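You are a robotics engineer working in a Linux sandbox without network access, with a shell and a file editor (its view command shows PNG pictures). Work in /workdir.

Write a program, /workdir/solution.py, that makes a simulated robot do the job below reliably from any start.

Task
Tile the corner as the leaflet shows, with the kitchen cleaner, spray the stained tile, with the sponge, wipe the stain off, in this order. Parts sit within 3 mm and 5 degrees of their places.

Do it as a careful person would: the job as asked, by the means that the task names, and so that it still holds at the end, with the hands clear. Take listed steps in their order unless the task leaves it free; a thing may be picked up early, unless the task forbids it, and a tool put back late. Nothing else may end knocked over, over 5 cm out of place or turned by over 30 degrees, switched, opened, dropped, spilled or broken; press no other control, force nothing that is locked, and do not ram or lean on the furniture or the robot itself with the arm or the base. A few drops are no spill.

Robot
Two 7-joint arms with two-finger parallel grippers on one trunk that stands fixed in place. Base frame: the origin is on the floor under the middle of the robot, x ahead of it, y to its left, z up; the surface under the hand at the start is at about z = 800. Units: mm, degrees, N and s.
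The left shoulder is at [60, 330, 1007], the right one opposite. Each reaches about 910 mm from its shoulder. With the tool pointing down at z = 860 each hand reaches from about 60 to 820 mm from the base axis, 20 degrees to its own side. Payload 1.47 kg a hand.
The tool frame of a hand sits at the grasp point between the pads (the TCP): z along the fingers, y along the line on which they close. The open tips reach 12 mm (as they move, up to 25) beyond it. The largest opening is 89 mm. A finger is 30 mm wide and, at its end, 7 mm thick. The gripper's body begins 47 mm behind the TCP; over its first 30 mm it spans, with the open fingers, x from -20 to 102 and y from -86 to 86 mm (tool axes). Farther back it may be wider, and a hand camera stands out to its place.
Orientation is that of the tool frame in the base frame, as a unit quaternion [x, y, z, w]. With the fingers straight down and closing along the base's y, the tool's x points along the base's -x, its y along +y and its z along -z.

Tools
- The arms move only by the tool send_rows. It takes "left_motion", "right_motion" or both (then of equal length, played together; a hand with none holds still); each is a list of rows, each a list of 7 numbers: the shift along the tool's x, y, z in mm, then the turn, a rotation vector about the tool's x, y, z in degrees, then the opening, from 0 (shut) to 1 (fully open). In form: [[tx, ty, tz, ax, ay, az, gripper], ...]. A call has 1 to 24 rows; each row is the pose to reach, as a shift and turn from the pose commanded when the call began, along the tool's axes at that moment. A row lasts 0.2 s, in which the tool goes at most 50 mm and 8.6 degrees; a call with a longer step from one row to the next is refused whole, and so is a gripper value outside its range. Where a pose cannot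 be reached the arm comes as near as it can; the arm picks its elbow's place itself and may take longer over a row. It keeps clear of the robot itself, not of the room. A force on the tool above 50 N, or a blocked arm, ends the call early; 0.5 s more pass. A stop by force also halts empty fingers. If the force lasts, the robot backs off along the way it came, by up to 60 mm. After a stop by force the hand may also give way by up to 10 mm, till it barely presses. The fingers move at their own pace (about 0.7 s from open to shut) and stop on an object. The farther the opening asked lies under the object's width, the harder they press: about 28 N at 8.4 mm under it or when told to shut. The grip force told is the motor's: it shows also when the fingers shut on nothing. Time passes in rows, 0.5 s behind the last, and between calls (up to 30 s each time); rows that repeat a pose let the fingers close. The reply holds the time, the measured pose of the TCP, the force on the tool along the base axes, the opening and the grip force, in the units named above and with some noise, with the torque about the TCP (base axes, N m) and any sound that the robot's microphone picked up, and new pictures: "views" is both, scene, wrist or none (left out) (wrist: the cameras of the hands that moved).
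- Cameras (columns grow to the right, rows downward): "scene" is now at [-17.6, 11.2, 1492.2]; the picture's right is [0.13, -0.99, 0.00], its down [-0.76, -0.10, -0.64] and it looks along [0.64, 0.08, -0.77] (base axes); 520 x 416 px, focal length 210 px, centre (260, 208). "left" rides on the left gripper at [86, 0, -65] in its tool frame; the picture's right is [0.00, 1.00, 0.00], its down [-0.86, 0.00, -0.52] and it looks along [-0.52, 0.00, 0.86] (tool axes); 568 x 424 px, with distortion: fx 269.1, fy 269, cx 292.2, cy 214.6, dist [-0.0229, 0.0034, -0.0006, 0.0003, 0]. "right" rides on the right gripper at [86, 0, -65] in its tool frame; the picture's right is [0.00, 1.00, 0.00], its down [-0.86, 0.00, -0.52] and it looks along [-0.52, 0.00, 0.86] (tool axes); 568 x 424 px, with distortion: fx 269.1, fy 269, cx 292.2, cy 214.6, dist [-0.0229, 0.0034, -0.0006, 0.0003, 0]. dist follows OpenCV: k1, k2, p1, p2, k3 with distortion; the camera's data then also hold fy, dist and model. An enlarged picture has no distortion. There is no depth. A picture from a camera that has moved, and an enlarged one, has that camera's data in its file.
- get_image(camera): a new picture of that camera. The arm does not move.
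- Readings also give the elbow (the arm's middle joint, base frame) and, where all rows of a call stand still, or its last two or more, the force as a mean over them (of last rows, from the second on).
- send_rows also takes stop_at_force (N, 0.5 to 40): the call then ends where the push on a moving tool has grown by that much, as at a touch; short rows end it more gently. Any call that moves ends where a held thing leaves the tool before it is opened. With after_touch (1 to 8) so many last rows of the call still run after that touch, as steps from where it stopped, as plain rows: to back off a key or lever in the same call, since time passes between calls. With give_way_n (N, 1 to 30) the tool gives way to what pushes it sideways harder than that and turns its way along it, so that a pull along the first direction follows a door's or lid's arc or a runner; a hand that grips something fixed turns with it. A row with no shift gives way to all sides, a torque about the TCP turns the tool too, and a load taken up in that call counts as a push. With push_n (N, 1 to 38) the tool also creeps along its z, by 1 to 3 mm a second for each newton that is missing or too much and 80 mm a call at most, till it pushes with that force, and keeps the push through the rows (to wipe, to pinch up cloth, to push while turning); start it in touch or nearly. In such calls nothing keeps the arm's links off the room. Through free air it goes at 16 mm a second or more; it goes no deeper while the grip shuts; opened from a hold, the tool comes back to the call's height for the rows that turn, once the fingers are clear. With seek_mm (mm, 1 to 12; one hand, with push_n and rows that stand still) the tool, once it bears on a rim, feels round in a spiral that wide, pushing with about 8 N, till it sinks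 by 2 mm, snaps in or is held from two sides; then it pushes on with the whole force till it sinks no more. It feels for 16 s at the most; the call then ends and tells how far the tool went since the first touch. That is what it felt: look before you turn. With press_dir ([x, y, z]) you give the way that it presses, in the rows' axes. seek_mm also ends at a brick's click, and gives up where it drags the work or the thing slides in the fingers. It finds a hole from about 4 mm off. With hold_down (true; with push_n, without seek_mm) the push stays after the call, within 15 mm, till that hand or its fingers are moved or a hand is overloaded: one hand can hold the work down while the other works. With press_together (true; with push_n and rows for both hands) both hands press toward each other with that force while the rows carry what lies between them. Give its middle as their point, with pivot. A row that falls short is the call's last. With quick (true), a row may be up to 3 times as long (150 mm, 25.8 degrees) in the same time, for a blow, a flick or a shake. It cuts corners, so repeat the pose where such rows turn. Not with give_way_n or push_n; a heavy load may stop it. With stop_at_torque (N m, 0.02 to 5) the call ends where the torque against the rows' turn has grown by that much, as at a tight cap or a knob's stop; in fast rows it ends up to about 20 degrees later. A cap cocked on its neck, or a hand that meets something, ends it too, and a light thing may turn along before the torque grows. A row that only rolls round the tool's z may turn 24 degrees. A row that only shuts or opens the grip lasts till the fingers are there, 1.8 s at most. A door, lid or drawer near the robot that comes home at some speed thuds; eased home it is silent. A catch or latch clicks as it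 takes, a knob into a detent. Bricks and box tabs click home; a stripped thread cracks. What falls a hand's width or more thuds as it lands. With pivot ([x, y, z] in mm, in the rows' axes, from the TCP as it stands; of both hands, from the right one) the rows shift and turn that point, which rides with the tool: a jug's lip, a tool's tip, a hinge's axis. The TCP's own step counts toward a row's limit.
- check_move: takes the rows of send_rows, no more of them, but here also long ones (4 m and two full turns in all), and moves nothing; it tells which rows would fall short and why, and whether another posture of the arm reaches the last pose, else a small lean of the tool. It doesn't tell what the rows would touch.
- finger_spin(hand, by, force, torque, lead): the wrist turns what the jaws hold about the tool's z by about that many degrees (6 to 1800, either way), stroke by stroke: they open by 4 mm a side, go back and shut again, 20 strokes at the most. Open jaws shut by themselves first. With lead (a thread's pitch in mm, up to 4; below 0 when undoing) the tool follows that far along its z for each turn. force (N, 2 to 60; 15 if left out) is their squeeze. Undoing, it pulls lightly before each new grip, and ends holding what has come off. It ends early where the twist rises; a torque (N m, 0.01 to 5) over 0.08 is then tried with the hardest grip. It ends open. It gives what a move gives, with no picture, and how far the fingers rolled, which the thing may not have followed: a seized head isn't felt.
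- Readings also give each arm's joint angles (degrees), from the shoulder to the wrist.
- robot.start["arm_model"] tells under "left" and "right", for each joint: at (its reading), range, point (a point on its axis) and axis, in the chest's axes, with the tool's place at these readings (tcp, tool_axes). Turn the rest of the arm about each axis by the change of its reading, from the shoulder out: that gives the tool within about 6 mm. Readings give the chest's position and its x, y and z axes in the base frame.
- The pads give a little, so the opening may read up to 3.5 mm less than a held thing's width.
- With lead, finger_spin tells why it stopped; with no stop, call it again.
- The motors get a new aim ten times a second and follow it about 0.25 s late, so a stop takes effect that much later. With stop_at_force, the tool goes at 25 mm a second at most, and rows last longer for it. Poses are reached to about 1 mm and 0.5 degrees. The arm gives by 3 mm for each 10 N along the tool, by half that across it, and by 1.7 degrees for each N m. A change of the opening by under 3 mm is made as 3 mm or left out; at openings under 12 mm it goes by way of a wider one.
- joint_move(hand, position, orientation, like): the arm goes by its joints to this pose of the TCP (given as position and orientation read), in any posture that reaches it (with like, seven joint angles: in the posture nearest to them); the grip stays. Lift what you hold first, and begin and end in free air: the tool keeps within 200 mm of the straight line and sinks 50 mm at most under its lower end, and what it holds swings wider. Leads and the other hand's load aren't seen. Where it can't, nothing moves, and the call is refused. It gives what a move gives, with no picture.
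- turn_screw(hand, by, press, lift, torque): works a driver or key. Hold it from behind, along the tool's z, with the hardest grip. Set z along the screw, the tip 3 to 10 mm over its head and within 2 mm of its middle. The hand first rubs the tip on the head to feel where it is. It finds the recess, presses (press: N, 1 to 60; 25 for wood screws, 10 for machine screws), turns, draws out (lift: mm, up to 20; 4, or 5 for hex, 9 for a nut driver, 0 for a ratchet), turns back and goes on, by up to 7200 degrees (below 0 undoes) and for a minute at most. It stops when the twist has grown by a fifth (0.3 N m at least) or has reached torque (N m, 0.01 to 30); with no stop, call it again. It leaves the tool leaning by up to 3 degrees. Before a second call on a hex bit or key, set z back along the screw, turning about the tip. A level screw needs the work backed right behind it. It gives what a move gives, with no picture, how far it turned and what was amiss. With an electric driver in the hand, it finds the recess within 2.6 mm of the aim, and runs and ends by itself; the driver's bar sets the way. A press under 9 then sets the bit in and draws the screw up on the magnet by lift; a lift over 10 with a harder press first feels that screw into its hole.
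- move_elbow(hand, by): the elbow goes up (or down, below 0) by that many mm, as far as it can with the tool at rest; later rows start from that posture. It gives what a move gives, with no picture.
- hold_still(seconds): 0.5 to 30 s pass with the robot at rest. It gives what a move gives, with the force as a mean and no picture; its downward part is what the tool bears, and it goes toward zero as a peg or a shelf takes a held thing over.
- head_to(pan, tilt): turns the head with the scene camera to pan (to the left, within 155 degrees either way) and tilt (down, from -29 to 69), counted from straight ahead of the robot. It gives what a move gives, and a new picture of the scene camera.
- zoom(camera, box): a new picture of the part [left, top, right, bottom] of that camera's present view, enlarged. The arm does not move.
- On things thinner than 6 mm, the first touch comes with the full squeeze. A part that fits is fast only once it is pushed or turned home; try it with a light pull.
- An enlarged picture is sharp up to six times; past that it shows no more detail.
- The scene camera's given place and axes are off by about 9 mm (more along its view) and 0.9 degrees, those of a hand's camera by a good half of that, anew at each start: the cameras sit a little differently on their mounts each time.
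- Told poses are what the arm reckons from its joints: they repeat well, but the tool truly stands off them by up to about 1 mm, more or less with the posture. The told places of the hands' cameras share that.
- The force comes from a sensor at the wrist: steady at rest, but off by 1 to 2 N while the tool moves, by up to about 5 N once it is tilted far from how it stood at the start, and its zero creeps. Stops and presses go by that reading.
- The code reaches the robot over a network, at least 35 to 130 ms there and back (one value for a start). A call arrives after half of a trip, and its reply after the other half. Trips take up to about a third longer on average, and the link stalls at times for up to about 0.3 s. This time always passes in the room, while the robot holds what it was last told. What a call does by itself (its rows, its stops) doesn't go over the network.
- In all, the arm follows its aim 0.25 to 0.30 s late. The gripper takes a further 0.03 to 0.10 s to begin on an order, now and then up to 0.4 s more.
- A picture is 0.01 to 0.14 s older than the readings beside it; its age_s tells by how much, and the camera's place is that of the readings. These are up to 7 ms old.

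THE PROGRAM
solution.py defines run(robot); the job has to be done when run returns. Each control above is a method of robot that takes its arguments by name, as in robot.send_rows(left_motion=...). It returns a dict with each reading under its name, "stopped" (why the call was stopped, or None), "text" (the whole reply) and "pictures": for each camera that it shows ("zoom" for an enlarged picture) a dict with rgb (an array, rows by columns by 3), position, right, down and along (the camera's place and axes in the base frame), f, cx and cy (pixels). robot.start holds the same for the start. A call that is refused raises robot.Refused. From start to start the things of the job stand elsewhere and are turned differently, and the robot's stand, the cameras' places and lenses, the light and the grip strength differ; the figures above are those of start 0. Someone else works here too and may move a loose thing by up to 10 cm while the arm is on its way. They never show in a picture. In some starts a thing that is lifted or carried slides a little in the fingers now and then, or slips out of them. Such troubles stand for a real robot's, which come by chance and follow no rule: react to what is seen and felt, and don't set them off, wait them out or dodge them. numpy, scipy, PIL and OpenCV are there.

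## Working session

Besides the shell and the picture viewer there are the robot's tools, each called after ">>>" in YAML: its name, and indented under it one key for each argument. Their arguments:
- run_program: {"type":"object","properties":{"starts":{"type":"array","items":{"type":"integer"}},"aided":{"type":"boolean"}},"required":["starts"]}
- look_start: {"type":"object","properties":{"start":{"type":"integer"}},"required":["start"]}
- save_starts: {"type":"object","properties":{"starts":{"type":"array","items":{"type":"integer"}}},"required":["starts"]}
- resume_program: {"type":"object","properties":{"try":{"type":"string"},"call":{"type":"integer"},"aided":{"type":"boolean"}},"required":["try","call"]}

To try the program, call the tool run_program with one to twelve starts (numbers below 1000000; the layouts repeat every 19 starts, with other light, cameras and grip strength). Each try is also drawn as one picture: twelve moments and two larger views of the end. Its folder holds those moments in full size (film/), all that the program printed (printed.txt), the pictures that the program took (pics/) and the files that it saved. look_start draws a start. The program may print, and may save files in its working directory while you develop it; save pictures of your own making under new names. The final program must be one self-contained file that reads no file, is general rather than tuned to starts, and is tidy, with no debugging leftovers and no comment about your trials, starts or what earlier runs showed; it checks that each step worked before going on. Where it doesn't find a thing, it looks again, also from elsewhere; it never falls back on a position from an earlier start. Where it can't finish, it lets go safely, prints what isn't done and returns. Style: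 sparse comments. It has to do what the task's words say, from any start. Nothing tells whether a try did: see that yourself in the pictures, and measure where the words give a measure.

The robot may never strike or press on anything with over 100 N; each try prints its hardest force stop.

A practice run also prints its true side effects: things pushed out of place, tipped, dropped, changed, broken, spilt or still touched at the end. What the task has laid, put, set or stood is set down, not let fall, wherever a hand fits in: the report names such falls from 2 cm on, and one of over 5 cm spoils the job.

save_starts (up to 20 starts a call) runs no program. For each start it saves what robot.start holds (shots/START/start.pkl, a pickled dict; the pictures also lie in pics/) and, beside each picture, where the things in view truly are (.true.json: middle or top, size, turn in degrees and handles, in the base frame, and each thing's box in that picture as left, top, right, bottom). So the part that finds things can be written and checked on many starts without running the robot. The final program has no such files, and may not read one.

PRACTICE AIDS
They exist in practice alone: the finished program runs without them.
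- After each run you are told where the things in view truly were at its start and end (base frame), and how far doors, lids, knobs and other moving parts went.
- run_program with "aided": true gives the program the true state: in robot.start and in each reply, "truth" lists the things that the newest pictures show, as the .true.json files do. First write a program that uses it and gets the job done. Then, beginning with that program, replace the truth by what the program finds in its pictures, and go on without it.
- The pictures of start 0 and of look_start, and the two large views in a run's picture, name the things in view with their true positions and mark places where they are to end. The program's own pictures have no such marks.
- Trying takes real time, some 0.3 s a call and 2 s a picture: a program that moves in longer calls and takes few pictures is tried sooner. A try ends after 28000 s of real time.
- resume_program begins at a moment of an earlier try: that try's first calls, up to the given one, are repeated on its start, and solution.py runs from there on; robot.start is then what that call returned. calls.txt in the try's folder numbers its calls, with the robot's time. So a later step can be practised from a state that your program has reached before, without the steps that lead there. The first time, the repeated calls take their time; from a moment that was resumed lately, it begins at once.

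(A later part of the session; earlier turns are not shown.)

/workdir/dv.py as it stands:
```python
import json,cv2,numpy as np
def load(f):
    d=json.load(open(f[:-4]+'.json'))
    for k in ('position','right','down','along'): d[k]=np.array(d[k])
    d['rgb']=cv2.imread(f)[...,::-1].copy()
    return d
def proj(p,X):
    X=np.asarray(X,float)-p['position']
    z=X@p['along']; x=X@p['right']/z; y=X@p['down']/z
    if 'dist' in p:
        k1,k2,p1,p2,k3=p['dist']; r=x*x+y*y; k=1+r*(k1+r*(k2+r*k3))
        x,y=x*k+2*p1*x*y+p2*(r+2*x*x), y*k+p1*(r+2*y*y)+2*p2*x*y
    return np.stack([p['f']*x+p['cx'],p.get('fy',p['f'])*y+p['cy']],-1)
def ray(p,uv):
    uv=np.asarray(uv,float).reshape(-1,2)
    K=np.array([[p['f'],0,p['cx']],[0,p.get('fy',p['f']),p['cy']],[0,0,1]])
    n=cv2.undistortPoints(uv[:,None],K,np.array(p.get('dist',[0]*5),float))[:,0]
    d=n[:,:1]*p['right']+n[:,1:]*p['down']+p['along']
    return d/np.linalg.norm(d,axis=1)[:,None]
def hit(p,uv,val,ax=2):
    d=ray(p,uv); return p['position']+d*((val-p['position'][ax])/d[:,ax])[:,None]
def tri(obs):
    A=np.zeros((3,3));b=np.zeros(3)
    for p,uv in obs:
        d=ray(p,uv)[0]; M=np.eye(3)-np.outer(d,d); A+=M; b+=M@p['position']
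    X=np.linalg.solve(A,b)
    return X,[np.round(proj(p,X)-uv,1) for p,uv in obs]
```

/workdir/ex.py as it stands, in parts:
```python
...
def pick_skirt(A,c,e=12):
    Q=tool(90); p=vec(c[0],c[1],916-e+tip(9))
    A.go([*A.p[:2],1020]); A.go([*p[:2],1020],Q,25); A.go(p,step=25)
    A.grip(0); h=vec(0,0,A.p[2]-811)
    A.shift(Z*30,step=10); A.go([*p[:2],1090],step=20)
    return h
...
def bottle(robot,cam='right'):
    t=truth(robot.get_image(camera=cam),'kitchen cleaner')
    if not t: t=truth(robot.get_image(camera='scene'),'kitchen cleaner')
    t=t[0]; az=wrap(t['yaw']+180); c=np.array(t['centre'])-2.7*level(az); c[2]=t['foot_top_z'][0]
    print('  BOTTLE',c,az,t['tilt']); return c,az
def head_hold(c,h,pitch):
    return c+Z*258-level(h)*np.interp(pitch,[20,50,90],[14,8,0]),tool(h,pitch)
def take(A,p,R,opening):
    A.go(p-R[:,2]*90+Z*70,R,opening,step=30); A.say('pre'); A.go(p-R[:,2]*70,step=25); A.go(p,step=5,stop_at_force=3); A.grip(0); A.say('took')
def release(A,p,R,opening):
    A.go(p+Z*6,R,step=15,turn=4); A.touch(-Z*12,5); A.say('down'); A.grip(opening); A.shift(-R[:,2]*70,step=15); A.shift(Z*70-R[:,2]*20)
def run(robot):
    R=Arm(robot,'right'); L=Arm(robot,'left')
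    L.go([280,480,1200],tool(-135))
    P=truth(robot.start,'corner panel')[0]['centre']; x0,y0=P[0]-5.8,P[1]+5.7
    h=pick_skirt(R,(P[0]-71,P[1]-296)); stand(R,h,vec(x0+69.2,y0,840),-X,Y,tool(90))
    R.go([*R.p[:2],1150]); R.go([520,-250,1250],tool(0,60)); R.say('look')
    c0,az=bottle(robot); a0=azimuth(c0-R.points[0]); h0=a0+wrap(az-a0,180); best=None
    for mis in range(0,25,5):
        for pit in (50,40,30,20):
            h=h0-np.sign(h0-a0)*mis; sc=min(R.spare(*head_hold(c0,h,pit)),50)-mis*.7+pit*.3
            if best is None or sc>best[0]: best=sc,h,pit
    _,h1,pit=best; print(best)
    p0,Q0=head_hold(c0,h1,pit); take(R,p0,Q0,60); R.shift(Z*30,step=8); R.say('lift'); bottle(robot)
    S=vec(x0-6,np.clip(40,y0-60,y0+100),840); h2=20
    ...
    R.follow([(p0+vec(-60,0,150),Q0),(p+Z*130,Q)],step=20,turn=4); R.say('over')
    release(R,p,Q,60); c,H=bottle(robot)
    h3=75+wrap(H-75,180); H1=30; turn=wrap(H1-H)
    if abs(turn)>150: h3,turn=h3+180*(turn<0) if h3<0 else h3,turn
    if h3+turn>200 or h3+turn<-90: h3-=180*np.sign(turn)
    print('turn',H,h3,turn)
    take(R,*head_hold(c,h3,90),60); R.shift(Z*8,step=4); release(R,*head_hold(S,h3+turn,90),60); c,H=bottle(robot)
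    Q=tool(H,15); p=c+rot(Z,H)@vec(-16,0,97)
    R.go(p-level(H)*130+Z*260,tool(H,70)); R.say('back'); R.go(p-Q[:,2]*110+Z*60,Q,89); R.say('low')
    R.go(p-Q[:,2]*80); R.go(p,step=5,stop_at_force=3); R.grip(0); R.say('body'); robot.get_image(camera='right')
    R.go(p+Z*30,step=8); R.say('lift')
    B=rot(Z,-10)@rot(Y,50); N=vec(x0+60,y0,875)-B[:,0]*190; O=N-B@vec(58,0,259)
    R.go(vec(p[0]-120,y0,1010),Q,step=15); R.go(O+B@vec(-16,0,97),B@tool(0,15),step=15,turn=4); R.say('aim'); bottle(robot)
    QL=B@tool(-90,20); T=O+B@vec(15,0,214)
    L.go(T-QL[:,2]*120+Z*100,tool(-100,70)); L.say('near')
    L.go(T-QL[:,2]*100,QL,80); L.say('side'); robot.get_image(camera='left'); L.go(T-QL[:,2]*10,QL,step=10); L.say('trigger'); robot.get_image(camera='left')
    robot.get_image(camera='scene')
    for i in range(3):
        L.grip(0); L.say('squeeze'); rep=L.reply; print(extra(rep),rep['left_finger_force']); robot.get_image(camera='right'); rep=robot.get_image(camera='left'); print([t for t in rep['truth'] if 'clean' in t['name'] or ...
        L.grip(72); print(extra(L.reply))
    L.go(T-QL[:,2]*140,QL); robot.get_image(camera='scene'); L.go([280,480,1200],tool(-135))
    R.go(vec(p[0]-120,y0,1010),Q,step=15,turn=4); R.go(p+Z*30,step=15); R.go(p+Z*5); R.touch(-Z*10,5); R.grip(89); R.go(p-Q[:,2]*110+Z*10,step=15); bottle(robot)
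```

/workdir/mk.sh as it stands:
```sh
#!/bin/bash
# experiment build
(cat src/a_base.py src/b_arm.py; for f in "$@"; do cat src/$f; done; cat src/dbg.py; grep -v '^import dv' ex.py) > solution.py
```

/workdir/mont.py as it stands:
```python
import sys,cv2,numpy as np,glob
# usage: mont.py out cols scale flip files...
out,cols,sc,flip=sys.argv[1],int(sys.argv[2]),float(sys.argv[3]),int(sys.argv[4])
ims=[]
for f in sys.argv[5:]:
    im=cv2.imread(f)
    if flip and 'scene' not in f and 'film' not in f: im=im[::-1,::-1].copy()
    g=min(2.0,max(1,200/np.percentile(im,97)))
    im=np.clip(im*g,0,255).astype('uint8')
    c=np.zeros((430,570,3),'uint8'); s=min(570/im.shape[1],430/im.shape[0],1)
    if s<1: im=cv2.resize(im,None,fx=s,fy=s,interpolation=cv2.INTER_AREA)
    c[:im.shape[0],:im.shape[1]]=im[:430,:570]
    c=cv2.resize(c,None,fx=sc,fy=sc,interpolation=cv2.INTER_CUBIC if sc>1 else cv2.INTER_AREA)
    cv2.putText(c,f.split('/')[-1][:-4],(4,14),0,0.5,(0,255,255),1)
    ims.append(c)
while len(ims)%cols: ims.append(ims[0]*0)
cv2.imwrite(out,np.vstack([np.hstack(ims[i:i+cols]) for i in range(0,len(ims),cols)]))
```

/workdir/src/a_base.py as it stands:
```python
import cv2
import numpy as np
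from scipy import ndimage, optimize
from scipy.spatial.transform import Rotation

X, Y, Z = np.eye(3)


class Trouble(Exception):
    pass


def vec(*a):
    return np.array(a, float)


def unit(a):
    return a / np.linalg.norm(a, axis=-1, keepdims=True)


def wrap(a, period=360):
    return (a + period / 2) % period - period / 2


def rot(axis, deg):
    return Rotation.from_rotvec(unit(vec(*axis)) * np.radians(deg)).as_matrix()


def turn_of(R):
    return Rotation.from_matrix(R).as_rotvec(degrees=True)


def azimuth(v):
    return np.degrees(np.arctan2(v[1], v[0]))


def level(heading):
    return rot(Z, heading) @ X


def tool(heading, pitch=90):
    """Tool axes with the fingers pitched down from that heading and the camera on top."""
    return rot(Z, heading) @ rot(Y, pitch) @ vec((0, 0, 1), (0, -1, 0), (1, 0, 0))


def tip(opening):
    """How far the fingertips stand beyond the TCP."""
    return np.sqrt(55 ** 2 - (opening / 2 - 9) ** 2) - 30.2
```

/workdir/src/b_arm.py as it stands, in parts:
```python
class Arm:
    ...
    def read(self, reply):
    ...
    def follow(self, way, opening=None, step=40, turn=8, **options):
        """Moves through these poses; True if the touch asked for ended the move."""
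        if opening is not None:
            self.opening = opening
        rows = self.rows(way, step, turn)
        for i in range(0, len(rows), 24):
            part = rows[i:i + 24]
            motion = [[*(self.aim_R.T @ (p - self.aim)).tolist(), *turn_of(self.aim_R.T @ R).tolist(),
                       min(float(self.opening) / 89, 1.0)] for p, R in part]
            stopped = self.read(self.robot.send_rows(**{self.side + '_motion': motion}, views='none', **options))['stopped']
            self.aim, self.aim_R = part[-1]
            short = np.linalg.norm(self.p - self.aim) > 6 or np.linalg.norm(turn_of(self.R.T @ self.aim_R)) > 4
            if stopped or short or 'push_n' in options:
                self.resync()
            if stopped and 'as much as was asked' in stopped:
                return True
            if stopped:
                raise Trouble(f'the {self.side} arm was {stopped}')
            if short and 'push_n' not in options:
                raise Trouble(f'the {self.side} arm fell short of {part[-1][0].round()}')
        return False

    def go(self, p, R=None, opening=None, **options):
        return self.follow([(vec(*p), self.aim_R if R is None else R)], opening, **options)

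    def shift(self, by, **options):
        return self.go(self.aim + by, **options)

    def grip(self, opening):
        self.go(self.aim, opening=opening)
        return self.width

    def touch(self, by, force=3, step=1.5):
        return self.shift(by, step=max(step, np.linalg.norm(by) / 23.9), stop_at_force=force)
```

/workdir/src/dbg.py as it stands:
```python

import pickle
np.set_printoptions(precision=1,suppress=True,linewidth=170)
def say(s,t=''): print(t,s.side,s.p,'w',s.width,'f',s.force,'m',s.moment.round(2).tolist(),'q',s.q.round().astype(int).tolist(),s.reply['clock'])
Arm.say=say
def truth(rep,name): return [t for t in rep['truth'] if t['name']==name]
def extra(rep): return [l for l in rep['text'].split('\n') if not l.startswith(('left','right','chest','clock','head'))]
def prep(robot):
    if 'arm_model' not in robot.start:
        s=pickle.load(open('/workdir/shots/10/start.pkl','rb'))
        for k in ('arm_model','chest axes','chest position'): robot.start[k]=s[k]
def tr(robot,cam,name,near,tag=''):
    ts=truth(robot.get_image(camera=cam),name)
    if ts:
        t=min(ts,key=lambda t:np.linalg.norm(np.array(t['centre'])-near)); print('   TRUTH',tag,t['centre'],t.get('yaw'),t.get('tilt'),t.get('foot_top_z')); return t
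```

```bash
cd /workdir && cut -c1-200 runs/018_start10/printed.txt | head -32; ls runs/018_start10/pics/*.png | tail -11 | tr '\n' ' '; python mont.py v/a.png 3 0.8 0 $(ls runs/018_start10/pics/*.png | tail -9 | sed -n '1,5p;8p')
```

```text
look right [ 520.5 -249.4 1250.2] w 13.7 f [ 0.  -0.2  0. ] m [0.0, 0.0, 0.04] q [31, -20, -14, 101, -14, 70, 19] 38.1
  BOTTLE [ 838.6 -430.7  800. ] -29.0 0
(62.0, np.float64(-29.000000000000007), 40)
pre right [ 771.1 -391.2 1184.5] w 59.7 f [-0.4  0.2 -0.7] m [-0.07, -0.12, 0.06] q [18, 19, -23, 80, -22, 39, 40] 40.9
took right [ 831.1 -424.6 1057.4] w 23.9 f [-0.5 -0.7  0.1] m [-0.02, -0.02, 0.05] q [12, 34, -22, 78, -20, 25, 42] 47.2
lift right [ 831.8 -423.9 1088. ] w 23.9 f [ 0.3 -0.2 -7.9] m [0.05, 0.05, 0.06] q [11, 33, -21, 75, -19, 29, 39] 49.4
  BOTTLE [ 839.6 -429.7  831. ] -29.0 0
over right [ 384.8   36.5 1227.6] w 23.9 f [ 0.5 -0.6 -7.7] m [-0.04, 0.1, 0.12] q [44, -25, 12, 119, -30, 47, 49] 58.9
down right [ 383.9   36.1 1097.4] w 23.9 f [ 0.6  0.1 -5.3] m [-0.02, 0.05, 0.06] q [37, -25, 16, 138, -41, 29, 64] 63.5
  BOTTLE [393.5  39.1 840. ] 20.0 0
turn 20.0 20.0 10.0
pre right [ 392.7   39.4 1256.9] w 59.7 f [-0.1 -0.1 -0.1] m [0.0, -0.01, 0.0] q [46, 25, 7, 31, -4, 122, 29] 70.1
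took right [ 395.6   40.2 1096.5] w 23.9 f [ 0.6 -0.4  0. ] m [0.01, 0.02, 0.01] q [41, 4, 7, 92, -1, 84, 28] 76.0
down right [ 396.6   40.9 1096.7] w 23.9 f [-0.2 -0.5 -5.5] m [0.06, 0.03, 0.01] q [41, 4, 8, 91, -1, 84, 18] 80.3
  BOTTLE [395.7  38.6 840. ] 30.0 0
back right [ 268.8  -34.1 1196.7] w 59.7 f [ 0.3 -0.2  0.4] m [0.01, 0.06, 0.03] q [38, -34, 14, 115, 1, 80, 21] 86.7
low right [ 289.3  -22.7 1025.6] w 88.9 f [ 0.2 -0.1  0.4] m [-0.06, 0.06, 0.11] q [54, -48, 10, 168, -110, 28, 128] 89.5
body right [382.   30.7 936.8] w 55.9 f [0.5 0.2 0.3] m [0.01, 0.03, 0.09] q [53, -9, 4, 153, -142, 45, 159] 96.1
lift right [381.3  30.7 966.1] w 55.9 f [ 0.3  0.1 -7.7] m [-0.11, 0.14, 0.1] q [52, -14, 4, 152, -139, 39, 154] 97.5
aim right [171.3  66.3 972.6] w 55.9 f [ 0.2 -0.2 -7.6] m [0.04, 0.11, 0.04] q [66, -10, 19, 129, -24, 65, 106] 105.1
  BOTTLE [209.3  59.5 853. ] -11.0 50
near left [ 328.2  153.8 1150.2] w 88.9 f [0.2 0.4 0.4] m [-0.03, 0.02, -0.01] q [12, -33, 4, 119, 22, 92, -84] 107.5
side left [ 320.4  136.5 1046.2] w 80.2 f [0.1 0.1 0.3] m [0.05, -0.01, 0.0] q [9, -11, -14, 139, 58, 104, -84] 109.9
trigger left [ 283.    58.3 1027.1] w 84.4 f [1.5 5.9 3.5] m [-0.16, 0.1, -0.11] q [15, -16, -6, 148, 69, 92, -82] 113.2
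squeeze left [ 284.1   60.1 1027.9] w 65.0 f [3.2 9.1 3.6] m [-0.16, 0.33, -0.21] q [15, -16, -6, 148, 68, 93, -82] 115.1
['heard: click'] 22.9
[{'name': 'stained tile', 'centre': [465.0, 16.0, 873.0], 'size': [113.0, 9.0, 105.0], 'yaw': -90.0, 'tilt': 0, 'foot_top_z': [821.0, 926.0]}, {'name': 'kitchen cleaner', 'centre': [211.0, 53.0, 979.0
[]
squeeze left [ 283.6   59.7 1028.5] w 65.7 f [2.4 9.  3.7] m [-0.17, 0.28, -0.15] q [15, -16, -6, 148, 69, 93, -82] 117.4
['heard: click'] 20.3
[{'name': 'stained tile', 'centre': [465.0, 16.0, 873.0], 'size': [113.0, 9.0, 105.0], 'yaw': -90.0, 'tilt': 0, 'foot_top_z': [821.0, 926.0]}, {'name': 'kitchen cleaner', 'centre': [211.0, 53.0, 978.0
[]
runs/018_start10/pics/066_right.png runs/018_start10/pics/071_right.png runs/018_start10/pics/075_left.png runs/018_start10/pics/078_left.png runs/018_start10/pics/079_scene.png runs/018_start10/pics/081_right.png runs/018_start10/pics/082_left.png runs/018_start10/pics/085_right.png runs/018_start10/pics/086_left.png runs/018_start10/pics/090_right.png runs/018_start10/pics/091_left.png 
```

View /workdir/v/a.png

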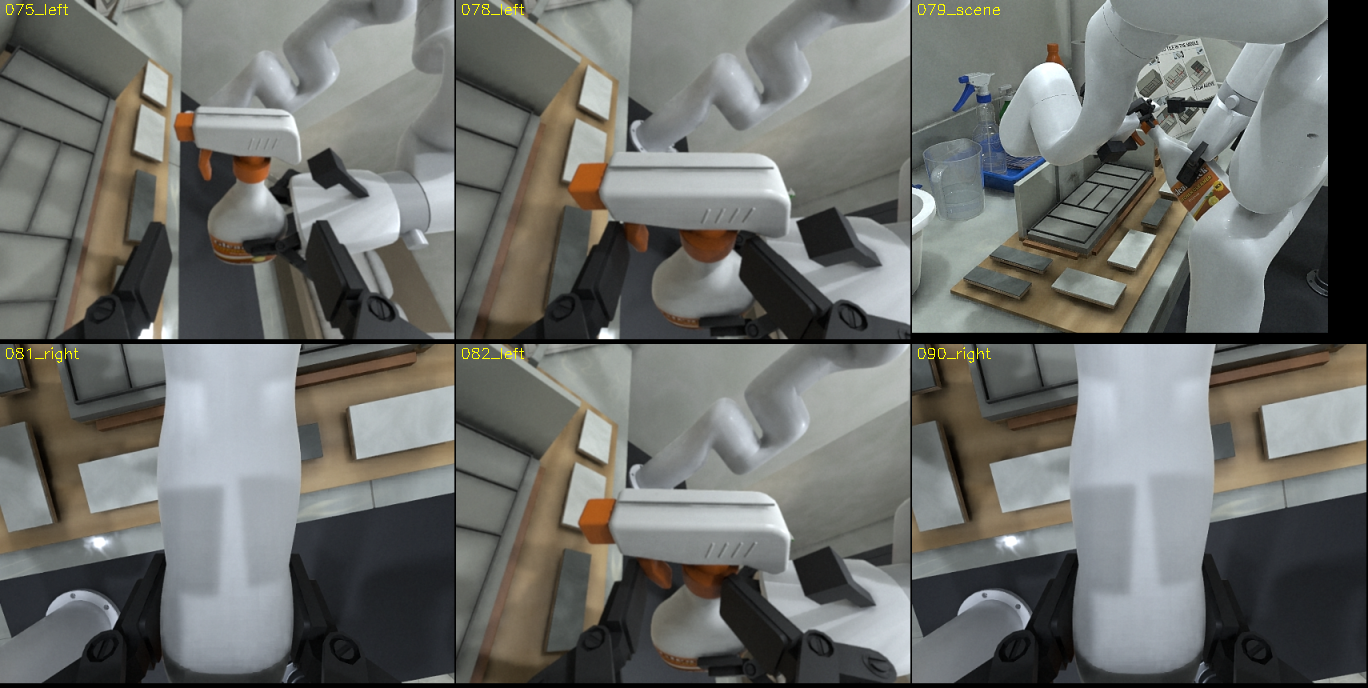

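```bash
cd /workdir && python - <<'E'
s=open('ex.py').read()
s=s.replace("T=O+B@vec(15,0,214)","T=O+B@vec(15,0,204)")
s=s.replace("A.go(p-R[:,2]*90+Z*70,R,opening,step=30); A.say('pre'); A.go(p-R[:,2]*70,step=25); A.go(p,step=5,stop_at_force=3)","A.go(p-R[:,2]*70+Z*70*(1+R[2,2]),R,opening,step=30); A.say('pre'); A.go(p-R[:,2]*55,step=25); A.go(p,step=5,stop_at_force=3)")
s=s.replace("A.shift(-R[:,2]*70,step=15); A.shift(Z*70-R[:,2]*20)","A.shift(-R[:,2]*70,step=15); A.shift(Z*70*(1+R[2,2]))")
s=s.replace("""robot.get_image(camera='right'); rep=robot.get_image(camera='left'); print([t for t in rep['truth'] if 'clean' in t['name'] or 'stain' in t['name']])
        L.grip(72)""","""rep=robot.get_image(camera='left'); print([t['now'] for t in rep['truth'] if 'cleaner trig' in t['name']])
        L.grip(72)""")
s=s.replace("    R.go([*R.p[:2],1150]); R.go([520","    view(R,x0,y0); R.go([*R.p[:2],1150]); R.go([520")
s+='''
    R.go(p-level(H)*130+Z*260,tool(H,70))
    take(R,*head_hold(c,h3+turn,90),60); R.shift(Z*8,step=4); release(R,*head_hold(S,h3,90),60); c,H=bottle(robot)
    p,Q=head_hold(c,h2,pit); take(R,p,Q,60); R.shift(Z*30,step=8)
    R.follow([(p+Z*130,Q),(p0+vec(-60,0,150),Q0),(p0+Z*40,Q0)],step=20,turn=4); release(R,p0,Q0,60); bottle(robot)
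    R.go([480,-250,1150],tool(0,80)); view(R,x0,y0)
    sp=vec(*truth(robot.start,'sponge')[0]['centre'])
    R.go([*R.p[:2],1050]); R.go([sp[0]-40,sp[1],1030],tool(0,90)); pic=robot.get_image(camera='right')['pictures']['right']
    im=pic['rgb'].astype(float); m=(im[...,1]>im[...,0]*1.15)&(im[...,1]>im[...,2]*1.15)
    v,u=np.nonzero(m); d=(u-pic['cx'])[:,None]/pic['f']*vec(*pic['right'])+(v-pic['cy'])[:,None]/pic['f']*vec(*pic['down'])+vec(*pic['along'])
    P=vec(*pic['position'])+d*((832-pic['position'][2])/d[:,2])[:,None]; P=P[np.linalg.norm(P[:,:2]-sp[:2],axis=1)<62,:2]
    (cx,cy),(a,b),ang=cv2.minAreaRect(P.astype('f4')); ang+=90*(a<b); print('sponge',cx,cy,a,b,ang)
    hs=45+wrap(ang-45,180); g=vec(sp[0],sp[1],832-22+tip(55))
    R.go(g+Z*80,tool(hs),85); R.go(g,step=10); R.grip(45); R.say('sponge'); R.shift(Z*40,step=10); R.go([*g[:2],1030]); robot.get_image(camera='right')
    w=vec(x0+60-45,y0,g[2]-802+852)
    R.go(w+vec(-20,0,140),tool(180)); R.go(w-X*8); R.touch(X*14,3); R.say('touch'); robot.get_image(camera='right')
    w=R.aim.copy()
    for i in range(3):
        R.follow([(w+vec(0,35,0),R.aim_R),(w+vec(0,-35,0),R.aim_R),(w+vec(0,-35,12),R.aim_R),(w+vec(0,35,12),R.aim_R),(w,R.aim_R)],step=15,push_n=6,press_dir=(R.aim_R.T@X).tolist()); R.say('wipe'); print(extra(R.reply))
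        w=R.aim.copy(); R.shift(-X*40); robot.get_image(camera='right'); R.go(w)
    R.shift(-X*30); R.shift(Z*130); view(R,x0,y0)
def view(A,x0,y0):
    A.go([*A.p[:2],1050]); A.go([x0-20,y0,1050],tool(0,75)); A.go([x0-20,y0,960],tool(0,55)); A.say('view'); A.robot.get_image(camera='right'); A.robot.zoom(camera='right',box=[184,100,384,250]); A.go([x0-20,y0,1050],tool(0,75))
'''
open('ex.py','w').write(s)
E
./mk.sh
```

```text
(no output)
```

>>> run_program:
  starts: [10]
  aided: true

```text
start 10: the program crashed; ended at 11 s after 6 calls; force stops 0; side effects: none; picture: runs/019_start10/film.png
truly, at the start (base frame, mm): white floor tile middle [285.0, 285.0, 824.0], turned 0.0 degrees; white floor tile middle [258.0, 155.0, 824.0], turned -90.0 degrees; white floor tile middle [258.0, -139.0, 824.0], turned -90.0 degrees; white floor tile middle [258.0, -286.0, 824.0], turned -90.0 degrees; grey floor tile middle [432.0, 265.0, 824.0], turned 0.0 degrees; grey floor tile middle [432.0, 335.0, 824.0], turned 0.0 degrees; grey floor tile middle [258.0, 8.0, 824.0], turned -90.0 degrees; skirting tile middle [479.0, -286.0, 863.0], turned -90.0 degrees; stained tile middle [335.0, -286.0, 863.0], turned -90.0 degrees; skirting tile middle [383.0, -286.0, 863.0], turned -90.0 degrees; skirting tile middle [431.0, -286.0, 863.0], turned -90.0 degrees; kitchen cleaner middle [841.0, -432.0, 935.0], turned 151.0 degrees; sponge middle [655.0, -316.0, 816.0]; corner panel middle [406.0, 10.0, 873.0], turned -90.0 degrees; tiling board middle [355.0, -10.0, 816.0], turned -90.0 degrees; blue nozzle middle [728.0, 23.0, 1068.0], turned to 0.0 degrees (shut 0.0, open 90.0)
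truly, at the end (base frame, mm): white floor tile middle [285.0, 285.0, 824.0], turned 0.0 degrees; white floor tile middle [258.0, 155.0, 824.0], turned -90.0 degrees; white floor tile middle [258.0, -139.0, 824.0], turned -90.0 degrees; white floor tile middle [258.0, -286.0, 824.0], turned -90.0 degrees; grey floor tile middle [432.0, 265.0, 824.0], turned 0.0 degrees; grey floor tile middle [432.0, 335.0, 824.0], turned 0.0 degrees; grey floor tile middle [258.0, 8.0, 824.0], turned -90.0 degrees; skirting tile middle [479.0, -286.0, 863.0], turned -90.0 degrees; stained tile middle [335.0, -286.0, 863.0], turned -90.0 degrees; skirting tile middle [383.0, -286.0, 863.0], turned -90.0 degrees; skirting tile middle [431.0, -286.0, 863.0], turned -90.0 degrees; kitchen cleaner middle [841.0, -432.0, 935.0], turned 151.0 degrees; sponge middle [655.0, -316.0, 816.0]; tiling board middle [355.0, -10.0, 816.0], turned -90.0 degrees; corner panel middle [406.0, 10.0, 873.0], turned -90.0 degrees; tiling leaflet middle [414.0, -627.0, 933.0], turned -111.0 degrees
truly, parts that move: blue nozzle turns from 0 (shut) to 90 (open) degrees: 0 at the start, 0 to 0 on the way, 0 at the end
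Traceback (most recent call last):
  File "solution.py", line 202, in run
    h=pick_skirt(R,(P[0]-71,P[1]-296)); stand(R,h,vec(x0+69.2,y0,840),-X,Y,tool(90))
  File "solution.py", line 169, in pick_skirt
    A.shift(Z*30,step=10); A.go([*p[:2],1090],step=20)
    ~~~~~~~^^^^^^^^^^^^^^
  File "solution.py", line 142, in shift
    return self.go(self.aim + by, **options)
           ~~~~~~~^^^^^^^^^^^^^^^^^^^^^^^^^^
  File "solution.py", line 139, in go
    return self.follow([(vec(*p), self.aim_R if R is None else R)], opening, **options)
           ~~~~~~~~~~~^^^^^^^^^^^^^^^^^^^^^^^^^^^^^^^^^^^^^^^^^^^^^^^^^^^^^^^^^^^^^^^^^
  File "solution.py", line 133, in follow
    raise Trouble(f'the {self.side} arm was {stopped}')
<run_path>.Trouble: the right arm was stopped in row 3 (right hand): the held thing left the tool; the commanded pose is now the measured one
```

```bash
cd /workdir && python - <<'E'
s=open('src/a_base.py').read()
s=s.replace("class Trouble(Exception):\n    pass\n","class Trouble(Exception):\n    pass\n\n\nclass Slipped(Trouble):\n    pass\n")
open('src/a_base.py','w').write(s)
s=open('src/b_arm.py').read()
s=s.replace("""            if stopped:
                raise Trouble(""","""            if stopped and 'left the tool' in stopped:
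                raise Slipped(f'the {self.side} hand lost what it held')
            if stopped:
                raise Trouble(""")
open('src/b_arm.py','w').write(s)
s=open('ex.py').read()
s=s.replace("""    h=pick_skirt(R,(P[0]-71,P[1]-296)); stand""","""    for i in range(4):
        try: h=pick_skirt(R,(P[0]-71,P[1]-296)); break
        except Slipped: R.say('SLIP'); R.grip(25)
    stand""")
open('ex.py','w').write(s)
E
./mk.sh; cat runs/019_start10/calls.txt
```

```text
1 2.9 s send_rows
2 4.3 s send_rows
3 7.3 s send_rows
4 8.6 s send_rows
5 9.6 s send_rows
6 10.8 s send_rows
```

>>> run_program:
  starts: [10]
  aided: true

```text
start 10: the program ran to its end; ended at 245 s after 153 calls; force stops 0; side effects: none; picture: runs/020_start10/film.png
truly, at the start (base frame, mm): white floor tile middle [285.0, 285.0, 824.0], turned 0.0 degrees; white floor tile middle [258.0, 155.0, 824.0], turned -90.0 degrees; white floor tile middle [258.0, -139.0, 824.0], turned -90.0 degrees; white floor tile middle [258.0, -286.0, 824.0], turned -90.0 degrees; grey floor tile middle [432.0, 265.0, 824.0], turned 0.0 degrees; grey floor tile middle [432.0, 335.0, 824.0], turned 0.0 degrees; grey floor tile middle [258.0, 8.0, 824.0], turned -90.0 degrees; skirting tile middle [479.0, -286.0, 863.0], turned -90.0 degrees; stained tile middle [335.0, -286.0, 863.0], turned -90.0 degrees; skirting tile middle [383.0, -286.0, 863.0], turned -90.0 degrees; skirting tile middle [431.0, -286.0, 863.0], turned -90.0 degrees; kitchen cleaner middle [841.0, -432.0, 935.0], turned 151.0 degrees; sponge middle [655.0, -316.0, 816.0]; corner panel middle [406.0, 10.0, 873.0], turned -90.0 degrees; tiling board middle [355.0, -10.0, 816.0], turned -90.0 degrees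; blue nozzle middle [728.0, 23.0, 1068.0], turned to 0.0 degrees (shut 0.0, open 90.0)
truly, at the end (base frame, mm): white floor tile middle [285.0, 285.0, 824.0], turned 0.0 degrees; white floor tile middle [258.0, 155.0, 824.0], turned -90.0 degrees; white floor tile middle [258.0, -139.0, 824.0], turned -90.0 degrees; white floor tile middle [258.0, -286.0, 824.0], turned -90.0 degrees; grey floor tile middle [432.0, 265.0, 824.0], turned 0.0 degrees; grey floor tile middle [432.0, 335.0, 824.0], turned 0.0 degrees; grey floor tile middle [258.0, 8.0, 824.0], turned -90.0 degrees; skirting tile middle [479.0, -286.0, 863.0], turned -90.0 degrees; stained tile middle [465.0, 16.0, 873.0], turned -90.0 degrees; skirting tile middle [383.0, -286.0, 863.0], turned -90.0 degrees; skirting tile middle [431.0, -286.0, 863.0], turned -90.0 degrees; kitchen cleaner middle [841.0, -433.0, 935.0], turned 151.0 degrees; sponge middle [392.0, 13.0, 1025.0]; corner panel middle [406.0, 10.0, 873.0], turned -90.0 degrees; tiling board middle [355.0, -10.0, 816.0], turned -90.0 degrees; spray head middle [721.0, -28.0, 945.0], turned -97.0 degrees
truly, parts that move: blue nozzle turns from 0 (shut) to 90 (open) degrees: 0 at the start, 0 to 0 on the way, 0 at the end; blue trigger turns from 0 (shut) to 30 (open) degrees: -0 at the start, -0 to -0 on the way, -0 at the end; kitchen cleaner trigger turns from 0 (shut) to 20 (open) degrees: -0 at the start, -0 to 20 on the way, -0 at the end; soap dispenser pump slides from 0 (shut) to 13 (open) mm: -0 at the start, -0 to -0 on the way, -0 at the end
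4, -0.01] q [12, -35, 5, 121, 22, 91, -84] 110.6
side left [ 313.5  136.8 1040.4] w 80.2 f [0.1 0.2 0.1] m [0.02, 0.0, 0.0] q [9, -12, -15, 141, 58, 103, -84] 113.0
trigger left [ 275.6   57.4 1021. ] w 80.2 f [0.5 0.1 0.4] m [0.07, 0.0, -0.06] q [16, -17, -6, 150, 69, 92, -83] 115.5
squeeze left [ 275.9   58.1 1021.1] w 53.2 f [-0.9  1.1  3.5] m [0.34, 0.44, 0.14] q [16, -17, -6, 150, 69, 92, -82] 117.5
['heard: click'] 27.8
[20.0]
[]
squeeze left [ 275.9   58.1 1021.6] w 53.2 f [-0.1  1.7  3. ] m [0.41, 0.31, 0.28] q [16, -17, -6, 150, 69, 92, -83] 120.5
['heard: click'] 27.9
[20.0]
[]
squeeze left [ 275.9   58.5 1021.5] w 53.2 f [-0.1  2.2  2.8] m [-0.11, 0.42, -0.26] q [16, -17, -6, 149, 69, 92, -82] 123.0
['heard: click'] 28.2
[20.0]
[]
  BOTTLE [394.7  40.6 840. ] 30.0 0
pre right [ 393.8   39.3 1168.2] w 60.0 f [ 0.2 -0.1  0.1] m [0.01, 0.02, 0.0] q [69, 9, -25, 73, 4, 99, 15] 148.8
took right [ 394.    39.2 1098. ] w 23.9 f [0.  0.3 0.1] m [0.01, 0.02, 0.01] q [70, 5, -23, 90, 2, 86, 16] 154.8
down right [ 394.2   40.  1098.1] w 23.9 f [-0.1  0.2 -5.1] m [0.01, -0.05, 0.01] q [69, 5, -23, 90, 2, 86, 26] 159.2
  BOTTLE [394.5  40.1 840. ] 20.0 0
pre right [ 334.6   17.5 1167.3] w 59.7 f [ 0.  -0.1  0.1] m [-0.03, 0.0, 0.07] q [68, -33, -3, 133, -47, 51, 67] 164.8
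took right [ 385.2   36.6 1097.7] w 23.9 f [-0.1  0.3  0.1] m [0.01, -0.01, 0.09] q [63, -24, -6, 136, -55, 37, 73] 169.8
down right [ 829.2 -427.1 1063.5] w 23.9 f [ 0.1  0.  -4.6] m [0.01, -0.04, 0.1] q [25, 38, -40, 79, 3, 23, 28] 183.6
  BOTTLE [ 838.6 -431.7  800. ] -29.0 0
view right [381.2  16.7 959.7] w 59.7 f [-0.1 -0.2  0. ] m [0.02, -0.03, 0.07] q [61, -9, -4, 136, -46, 43, 89] 194.1
sponge 654.2261962890625 -312.4303283691406 95.03485870361328 65.01667022705078 75.20858001708984
sponge right [ 655.6 -316.3  833.9] w 46.4 f [-0.3 -0.1  3.7] m [0.05, 0.04, 0.0] q [22, 35, -25, 95, 17, 54, -85] 205.9
touch right [416.   16.6 881.1] w 46.4 f [-2.5 -0.5  0.1] m [0.07, -0.02, 0.01] q [50, 11, -6, 118, 2, 51, -137] 216.4
wipe right [422.5  19.2 881.9] w 46.4 f [-5.2  1.9  0.7] m [0.09, 0.11, 0.09] q [47, 12, -3, 117, 2, 51, -138] 220.5
[]
wipe right [424.2  19.4 881.4] w 46.0 f [-5.7  2.2  1.1] m [0.11, 0.15, 0.1] q [44, 12, 0, 116, 1, 52, -137] 226.1
[]
wipe right [426.7  19.5 882.2] w 46.0 f [-6.7  2.1  3.3] m [0.14, 0.16, 0.08] q [41, 13, 2, 116, 0, 52, -136] 231.9
[]
view right [382.8  12.7 959.8] w 46.0 f [0.2 0.  0.2] m [-0.02, 0.04, 0.05] q [31, -11, 24, 138, -41, 39, 85] 244.1
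```

```bash
cd /workdir && ls runs/020_start10/pics/*.png | xargs -n1 basename | tr '\n' ' '; grep -c SLIP runs/020_start10/printed.txt; P=runs/020_start10/pics; python mont.py v/a.png 3 0.8 0 $(ls $P/*zoom.png | head -2) $(ls $P/*_right.png | tail -6 | sed -n '1p;3p;5p;6p')
```

```text
000_left.png 000_right.png 000_scene.png 028_right.png 029_zoom.png 034_right.png 042_right.png 053_right.png 066_right.png 074_right.png 079_right.png 083_left.png 085_left.png 086_scene.png 088_left.png 091_left.png 095_left.png 098_scene.png 108_right.png 122_right.png 137_right.png 143_right.png 144_zoom.png 148_right.png 155_right.png 160_right.png 163_right.png 168_right.png 172_right.png 181_right.png 182_zoom.png 0
```

View /workdir/v/a.png

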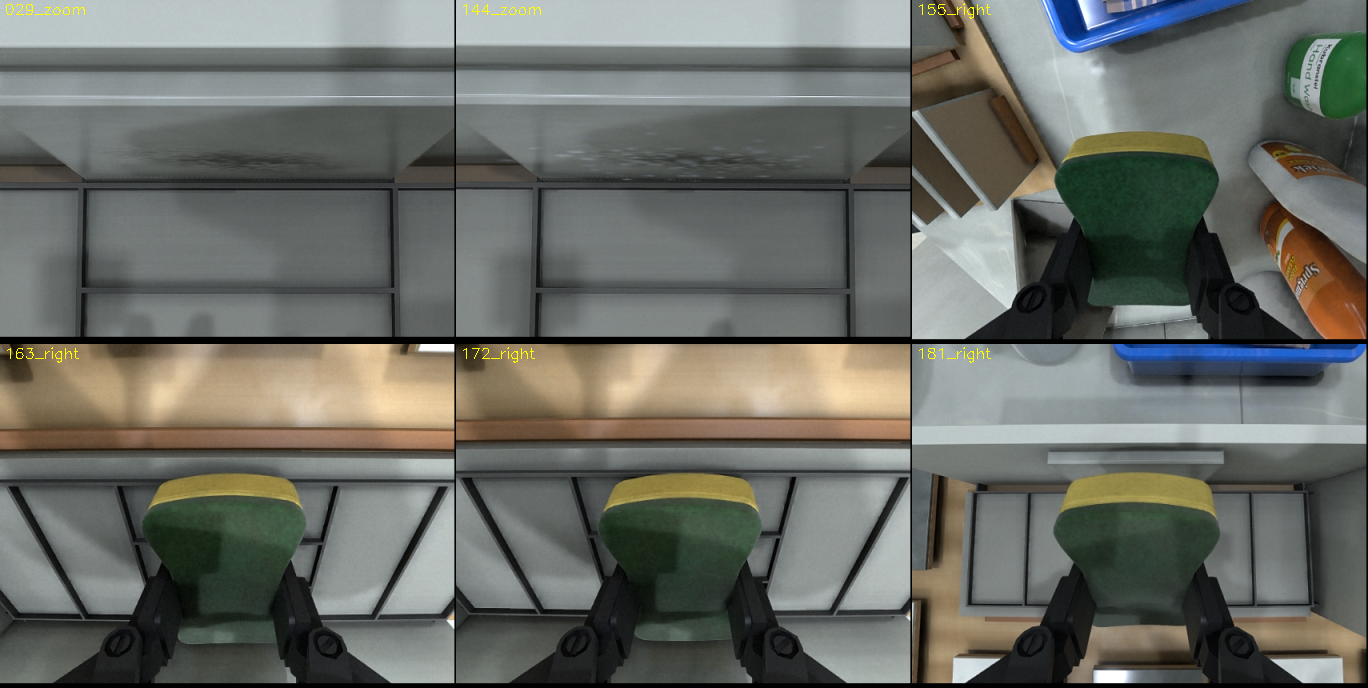

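```bash
cd /workdir && python - <<'E'
import cv2,numpy as np
a=cv2.imread('runs/020_start10/pics/182_zoom.png'); b=cv2.imread('runs/020_start10/film/11_245s.png') 
import glob
f=sorted(glob.glob('runs/020_start10/film/*'))[-1]; b=cv2.imread(f); print(f,b.shape)
c=cv2.imread('runs/020_start10/film.png')[600:,:]
cv2.imwrite('v/a.png',c)
E
```

```text
runs/020_start10/film/11_245s.png (400, 640, 3)
```

View /workdir/v/a.png

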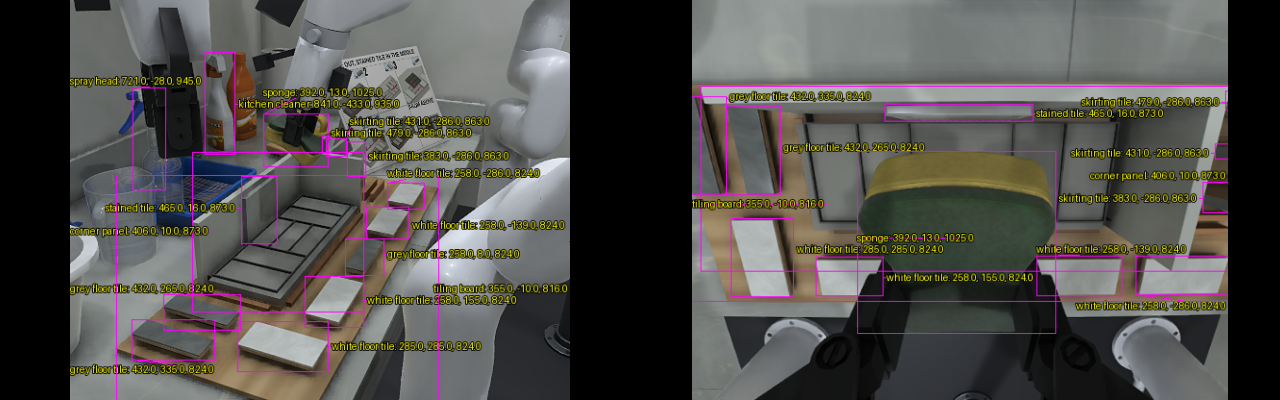

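```bash
cd /workdir && cp ex.py ex_bottle1.py && grep -n "19[5-9]\.\|20[0-9]\." runs/020_start10/calls.txt | head -12 && cat > ex.py <<'E'
CAM_P = np.array([86.,0,-65])
CAM_R = np.array([[0,1,0],[-0.857,0,-0.515],[-0.515,0,0.857]]).T
def cam_pose(eye, target, downhint):
    z=unit(target-eye); y=unit(downhint-z*(downhint@z))
    R=Rotation.from_matrix(np.column_stack([np.cross(y,z),y,z])@CAM_R.T).as_matrix()
    return eye-R@CAM_P, R
def run(robot):
    prep(robot); R=Arm(robot,'right'); L=Arm(robot,'left'); x0,y0=400.2,15.7
    sp=vec(655,-316,816); ang=75.2
    L.go([300,330,1100],tool(-90,70)); L.go([310,200,1000],tool(-55,25)); L.say('obs')
    def look():
        pic=robot.get_image(camera='left')['pictures']['left']; d=vec(x0+60,y0,873)-vec(*pic['position'])
        u,v=[float(pic['f']*(d@pic[k])/(d@pic['along'])+pic[c]) for k,c in (('right','cx'),('down','cy'))]
        robot.zoom(camera='left',box=[u-70,v-52,u+70,v+52])
    look()
    hs=45+wrap(ang-45,180); g=vec(sp[0],sp[1],832-26+tip(55))
    R.go(g+Z*80,tool(hs),85); R.go(g,step=10); R.grip(30); R.say('sponge'); print(R.reply['right_finger_force']); R.shift(Z*40,step=10); R.go([*g[:2],1030]); robot.get_image(camera='right')
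    w=vec(x0+60-45,y0,g[2]-802+852)
    L.go([250,330,1050])
    R.go(w+vec(-20,0,140),tool(180)); R.go(w-X*8); R.touch(X*14,3); R.say('touch'); robot.get_image(camera='right')
    w=R.aim.copy()
    for i in range(3):
        R.follow([(w+vec(0,35,0),R.aim_R),(w+vec(0,-35,0),R.aim_R),(w+vec(0,-35,12),R.aim_R),(w+vec(0,35,12),R.aim_R),(w,R.aim_R)],step=15,push_n=6,press_dir=(R.aim_R.T@X).tolist()); R.say('wipe'); print(extra(R.reply))
        w=R.aim.copy(); R.shift(-X*40); R.shift(vec(-50,-130,150)); L.go([310,200,1000]); look(); L.go([250,330,1050]); R.go(w-X*40); R.go(w-X*5); R.touch(X*10,3)
    R.shift(-X*30); R.shift(Z*130)
E
./mk.sh
```

```text
119:119 195.6 s send_rows
120:120 196.4 s send_rows
121:121 199.2 s send_rows
122:122 199.2 s get_image
123:123 201.9 s send_rows
124:124 204.3 s send_rows
125:125 205.9 s send_rows
126:126 207.8 s send_rows
127:127 209.2 s send_rows
128:128 209.3 s get_image
```

>>> resume_program:
  try: "020_start10"
  call: 122
  aided: true

```text
start 10: the program crashed; ended at 204 s after 2 calls; force stops 0; side effects: none; picture: runs/021_start10/film.png
truly, at the start (base frame, mm): white floor tile middle [285.0, 285.0, 824.0], turned 0.0 degrees; white floor tile middle [258.0, 155.0, 824.0], turned -90.0 degrees; white floor tile middle [258.0, -139.0, 824.0], turned -90.0 degrees; white floor tile middle [258.0, -286.0, 824.0], turned -90.0 degrees; grey floor tile middle [432.0, 265.0, 824.0], turned 0.0 degrees; grey floor tile middle [432.0, 335.0, 824.0], turned 0.0 degrees; grey floor tile middle [258.0, 8.0, 824.0], turned -90.0 degrees; skirting tile middle [479.0, -286.0, 863.0], turned -90.0 degrees; stained tile middle [335.0, -286.0, 863.0], turned -90.0 degrees; skirting tile middle [383.0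, -286.0, 863.0], turned -90.0 degrees; skirting tile middle [431.0, -286.0, 863.0], turned -90.0 degrees; kitchen cleaner middle [841.0, -432.0, 935.0], turned 151.0 degrees; sponge middle [655.0, -316.0, 816.0]; corner panel middle [406.0, 10.0, 873.0], turned -90.0 degrees; tiling board middle [355.0, -10.0, 816.0], turned -90.0 degrees; blue nozzle middle [728.0, 23.0, 1068.0], turned to 0.0 degrees (shut 0.0, open 90.0)
truly, at the end (base frame, mm): white floor tile middle [285.0, 285.0, 824.0], turned 0.0 degrees; white floor tile middle [258.0, 155.0, 824.0], turned -90.0 degrees; white floor tile middle [258.0, -139.0, 824.0], turned -90.0 degrees; white floor tile middle [258.0, -286.0, 824.0], turned -90.0 degrees; grey floor tile middle [432.0, 265.0, 824.0], turned 0.0 degrees; grey floor tile middle [432.0, 335.0, 824.0], turned 0.0 degrees; grey floor tile middle [258.0, 8.0, 824.0], turned -90.0 degrees; skirting tile middle [479.0, -286.0, 863.0], turned -90.0 degrees; stained tile middle [465.0, 16.0, 873.0], turned -90.0 degrees; skirting tile middle [383.0, -286.0, 863.0], turned -90.0 degrees; skirting tile middle [431.0, -286.0, 863.0], turned -90.0 degrees; kitchen cleaner middle [841.0, -433.0, 935.0], turned 151.0 degrees; sponge middle [655.0, -316.0, 816.0]; nail brush middle [650.0, -440.0, 817.0], turned -20.0 degrees; soap dispenser pump middle [860.0, -300.0, 958.0], slid to -0.0 (shut 0.0, open 13.0); kitchen cleaner trigger middle [873.0, -451.0, 1025.0], turned to -0.0 degrees (shut 0.0, open 20.0)
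truly, parts that move: blue nozzle turns from 0 (shut) to 90 (open) degrees: 0 at the start, 0 to 0 on the way, 0 at the end; blue trigger turns from 0 (shut) to 30 (open) degrees: -0 at the start, -0 to -0 on the way, -0 at the end; kitchen cleaner trigger turns from 0 (shut) to 20 (open) degrees: -0 at the start, -0 to 20 on the way, -0 at the end; soap dispenser pump slides from 0 (shut) to 13 (open) mm: -0 at the start, -0 to -0 on the way, -0 at the end
Traceback (most recent call last):
  File "solution.py", line 180, in run
    L.go([300,330,1100],tool(-90,70)); L.go([310,200,1000],tool(-55,25)); L.say('obs')
                                       ~~~~^^^^^^^^^^^^^^^^^^^^^^^^^^^^^
  File "solution.py", line 145, in go
    return self.follow([(vec(*p), self.aim_R if R is None else R)], opening, **options)
           ~~~~~~~~~~~^^^^^^^^^^^^^^^^^^^^^^^^^^^^^^^^^^^^^^^^^^^^^^^^^^^^^^^^^^^^^^^^^
  File "solution.py", line 141, in follow
    raise Trouble(f'the {self.side} arm fell short of {part[-1][0].round()}')
<run_path>.Trouble: the left arm fell short of [ 310.  200. 1000.]
```

```bash
cd /workdir && python - <<'E'
s=open('ex.py').read()
s=s.replace("L.go([300,330,1100],tool(-90,70)); L.go([310,200,1000],tool(-55,25))","L.go([300,330,1100],tool(-180)); L.go([330,60,1050]); L.go([330,30,940])")
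s=s.replace("L.go([250,330,1050])","L.go([330,60,1050]); L.go([280,380,1100])").replace("R.shift(vec(-50,-130,150)); L.go([310,200,1000]); look()","R.shift(Z*170); R.shift(-Y*280); L.go([330,60,1050]); L.go([330,30,940]); look()").replace("R.go(w-X*40); R.go(w-X*5)","R.go(w-X*40+Z*170); R.go(w-X*40); R.go(w-X*5)")
open('ex.py','w').write(s)
E
./mk.sh
```

```text
(no output)
```

>>> resume_program:
  try: "020_start10"
  call: 122
  aided: true

```text
start 10: the program ran to its end; ended at 304 s after 61 calls; force stops 0; side effects: none; picture: runs/022_start10/film.png
truly, at the start (base frame, mm): white floor tile middle [285.0, 285.0, 824.0], turned 0.0 degrees; white floor tile middle [258.0, 155.0, 824.0], turned -90.0 degrees; white floor tile middle [258.0, -139.0, 824.0], turned -90.0 degrees; white floor tile middle [258.0, -286.0, 824.0], turned -90.0 degrees; grey floor tile middle [432.0, 265.0, 824.0], turned 0.0 degrees; grey floor tile middle [432.0, 335.0, 824.0], turned 0.0 degrees; grey floor tile middle [258.0, 8.0, 824.0], turned -90.0 degrees; skirting tile middle [479.0, -286.0, 863.0], turned -90.0 degrees; stained tile middle [335.0, -286.0, 863.0], turned -90.0 degrees; skirting tile middle [383.0, -286.0, 863.0], turned -90.0 degrees; skirting tile middle [431.0, -286.0, 863.0], turned -90.0 degrees; kitchen cleaner middle [841.0, -432.0, 935.0], turned 151.0 degrees; sponge middle [655.0, -316.0, 816.0]; corner panel middle [406.0, 10.0, 873.0], turned -90.0 degrees; tiling board middle [355.0, -10.0, 816.0], turned -90.0 degrees; blue nozzle middle [728.0, 23.0, 1068.0], turned to 0.0 degrees (shut 0.0, open 90.0)
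truly, at the end (base frame, mm): white floor tile middle [285.0, 285.0, 824.0], turned 0.0 degrees; white floor tile middle [258.0, 155.0, 824.0], turned -90.0 degrees; white floor tile middle [258.0, -139.0, 824.0], turned -90.0 degrees; white floor tile middle [258.0, -286.0, 824.0], turned -90.0 degrees; grey floor tile middle [432.0, 265.0, 824.0], turned 0.0 degrees; grey floor tile middle [432.0, 335.0, 824.0], turned 0.0 degrees; grey floor tile middle [258.0, 8.0, 824.0], turned -90.0 degrees; skirting tile middle [479.0, -286.0, 863.0], turned -90.0 degrees; stained tile middle [465.0, 16.0, 873.0], turned -90.0 degrees; skirting tile middle [383.0, -286.0, 863.0], turned -90.0 degrees; skirting tile middle [431.0, -286.0, 863.0], turned -90.0 degrees; kitchen cleaner middle [841.0, -433.0, 935.0], turned 151.0 degrees; sponge middle [391.0, 18.0, 991.0]; corner panel middle [406.0, 10.0, 873.0], turned -90.0 degrees; tiling board middle [355.0, -10.0, 816.0], turned -90.0 degrees; spray head middle [721.0, -28.0, 945.0], turned -97.0 degrees
truly, parts that move: blue nozzle turns from 0 (shut) to 90 (open) degrees: 0 at the start, 0 to 0 on the way, 0 at the end; kitchen cleaner trigger turns from 0 (shut) to 20 (open) degrees: -0 at the start, -0 to -0 on the way, -0 at the end
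obs left [329.8  29.1 940.1] w 71.4 f [0.3 0.3 0.2] m [-0.06, 0.04, -0.01] q [42, -11, 6, 133, 2, 58, -133] 204.1
sponge right [ 655.6 -317.5  831. ] w 33.1 f [-0.3 -0.1  4.1] m [0.05, 0.0, 0.0] q [22, 35, -24, 95, 17, 54, -84] 210.7
13.2
touch right [416.3  16.4 876.6] w 32.7 f [-2.3 -0.2  0.2] m [0.03, 0.07, 0.0] q [49, 11, -5, 119, 1, 50, -136] 225.6
wipe right [421.3  18.4 877.4] w 32.7 f [-5.5  2.3  0.5] m [0.07, 0.08, 0.1] q [46, 12, -2, 117, 1, 51, -137] 229.6
[]
wipe right [421.7  20.4 878.2] w 32.7 f [-5.4  2.4  0.7] m [0.06, 0.14, 0.1] q [42, 13, 2, 117, 0, 51, -136] 255.4
[]
wipe right [422.2  21.5 878.8] w 32.7 f [-6.   2.5  1.1] m [0.06, 0.11, 0.1] q [38, 13, 6, 116, -1, 51, -135] 280.2
[]
```

```bash
cd /workdir && P=runs/022_start10/pics; python mont.py v/a.png 3 0.8 0 $(ls $P/*zoom.png | tail -4) $(ls $P/*_left.png | tail -1) $(ls $P/*_right.png | tail -1)
```

```text
(no output)
```

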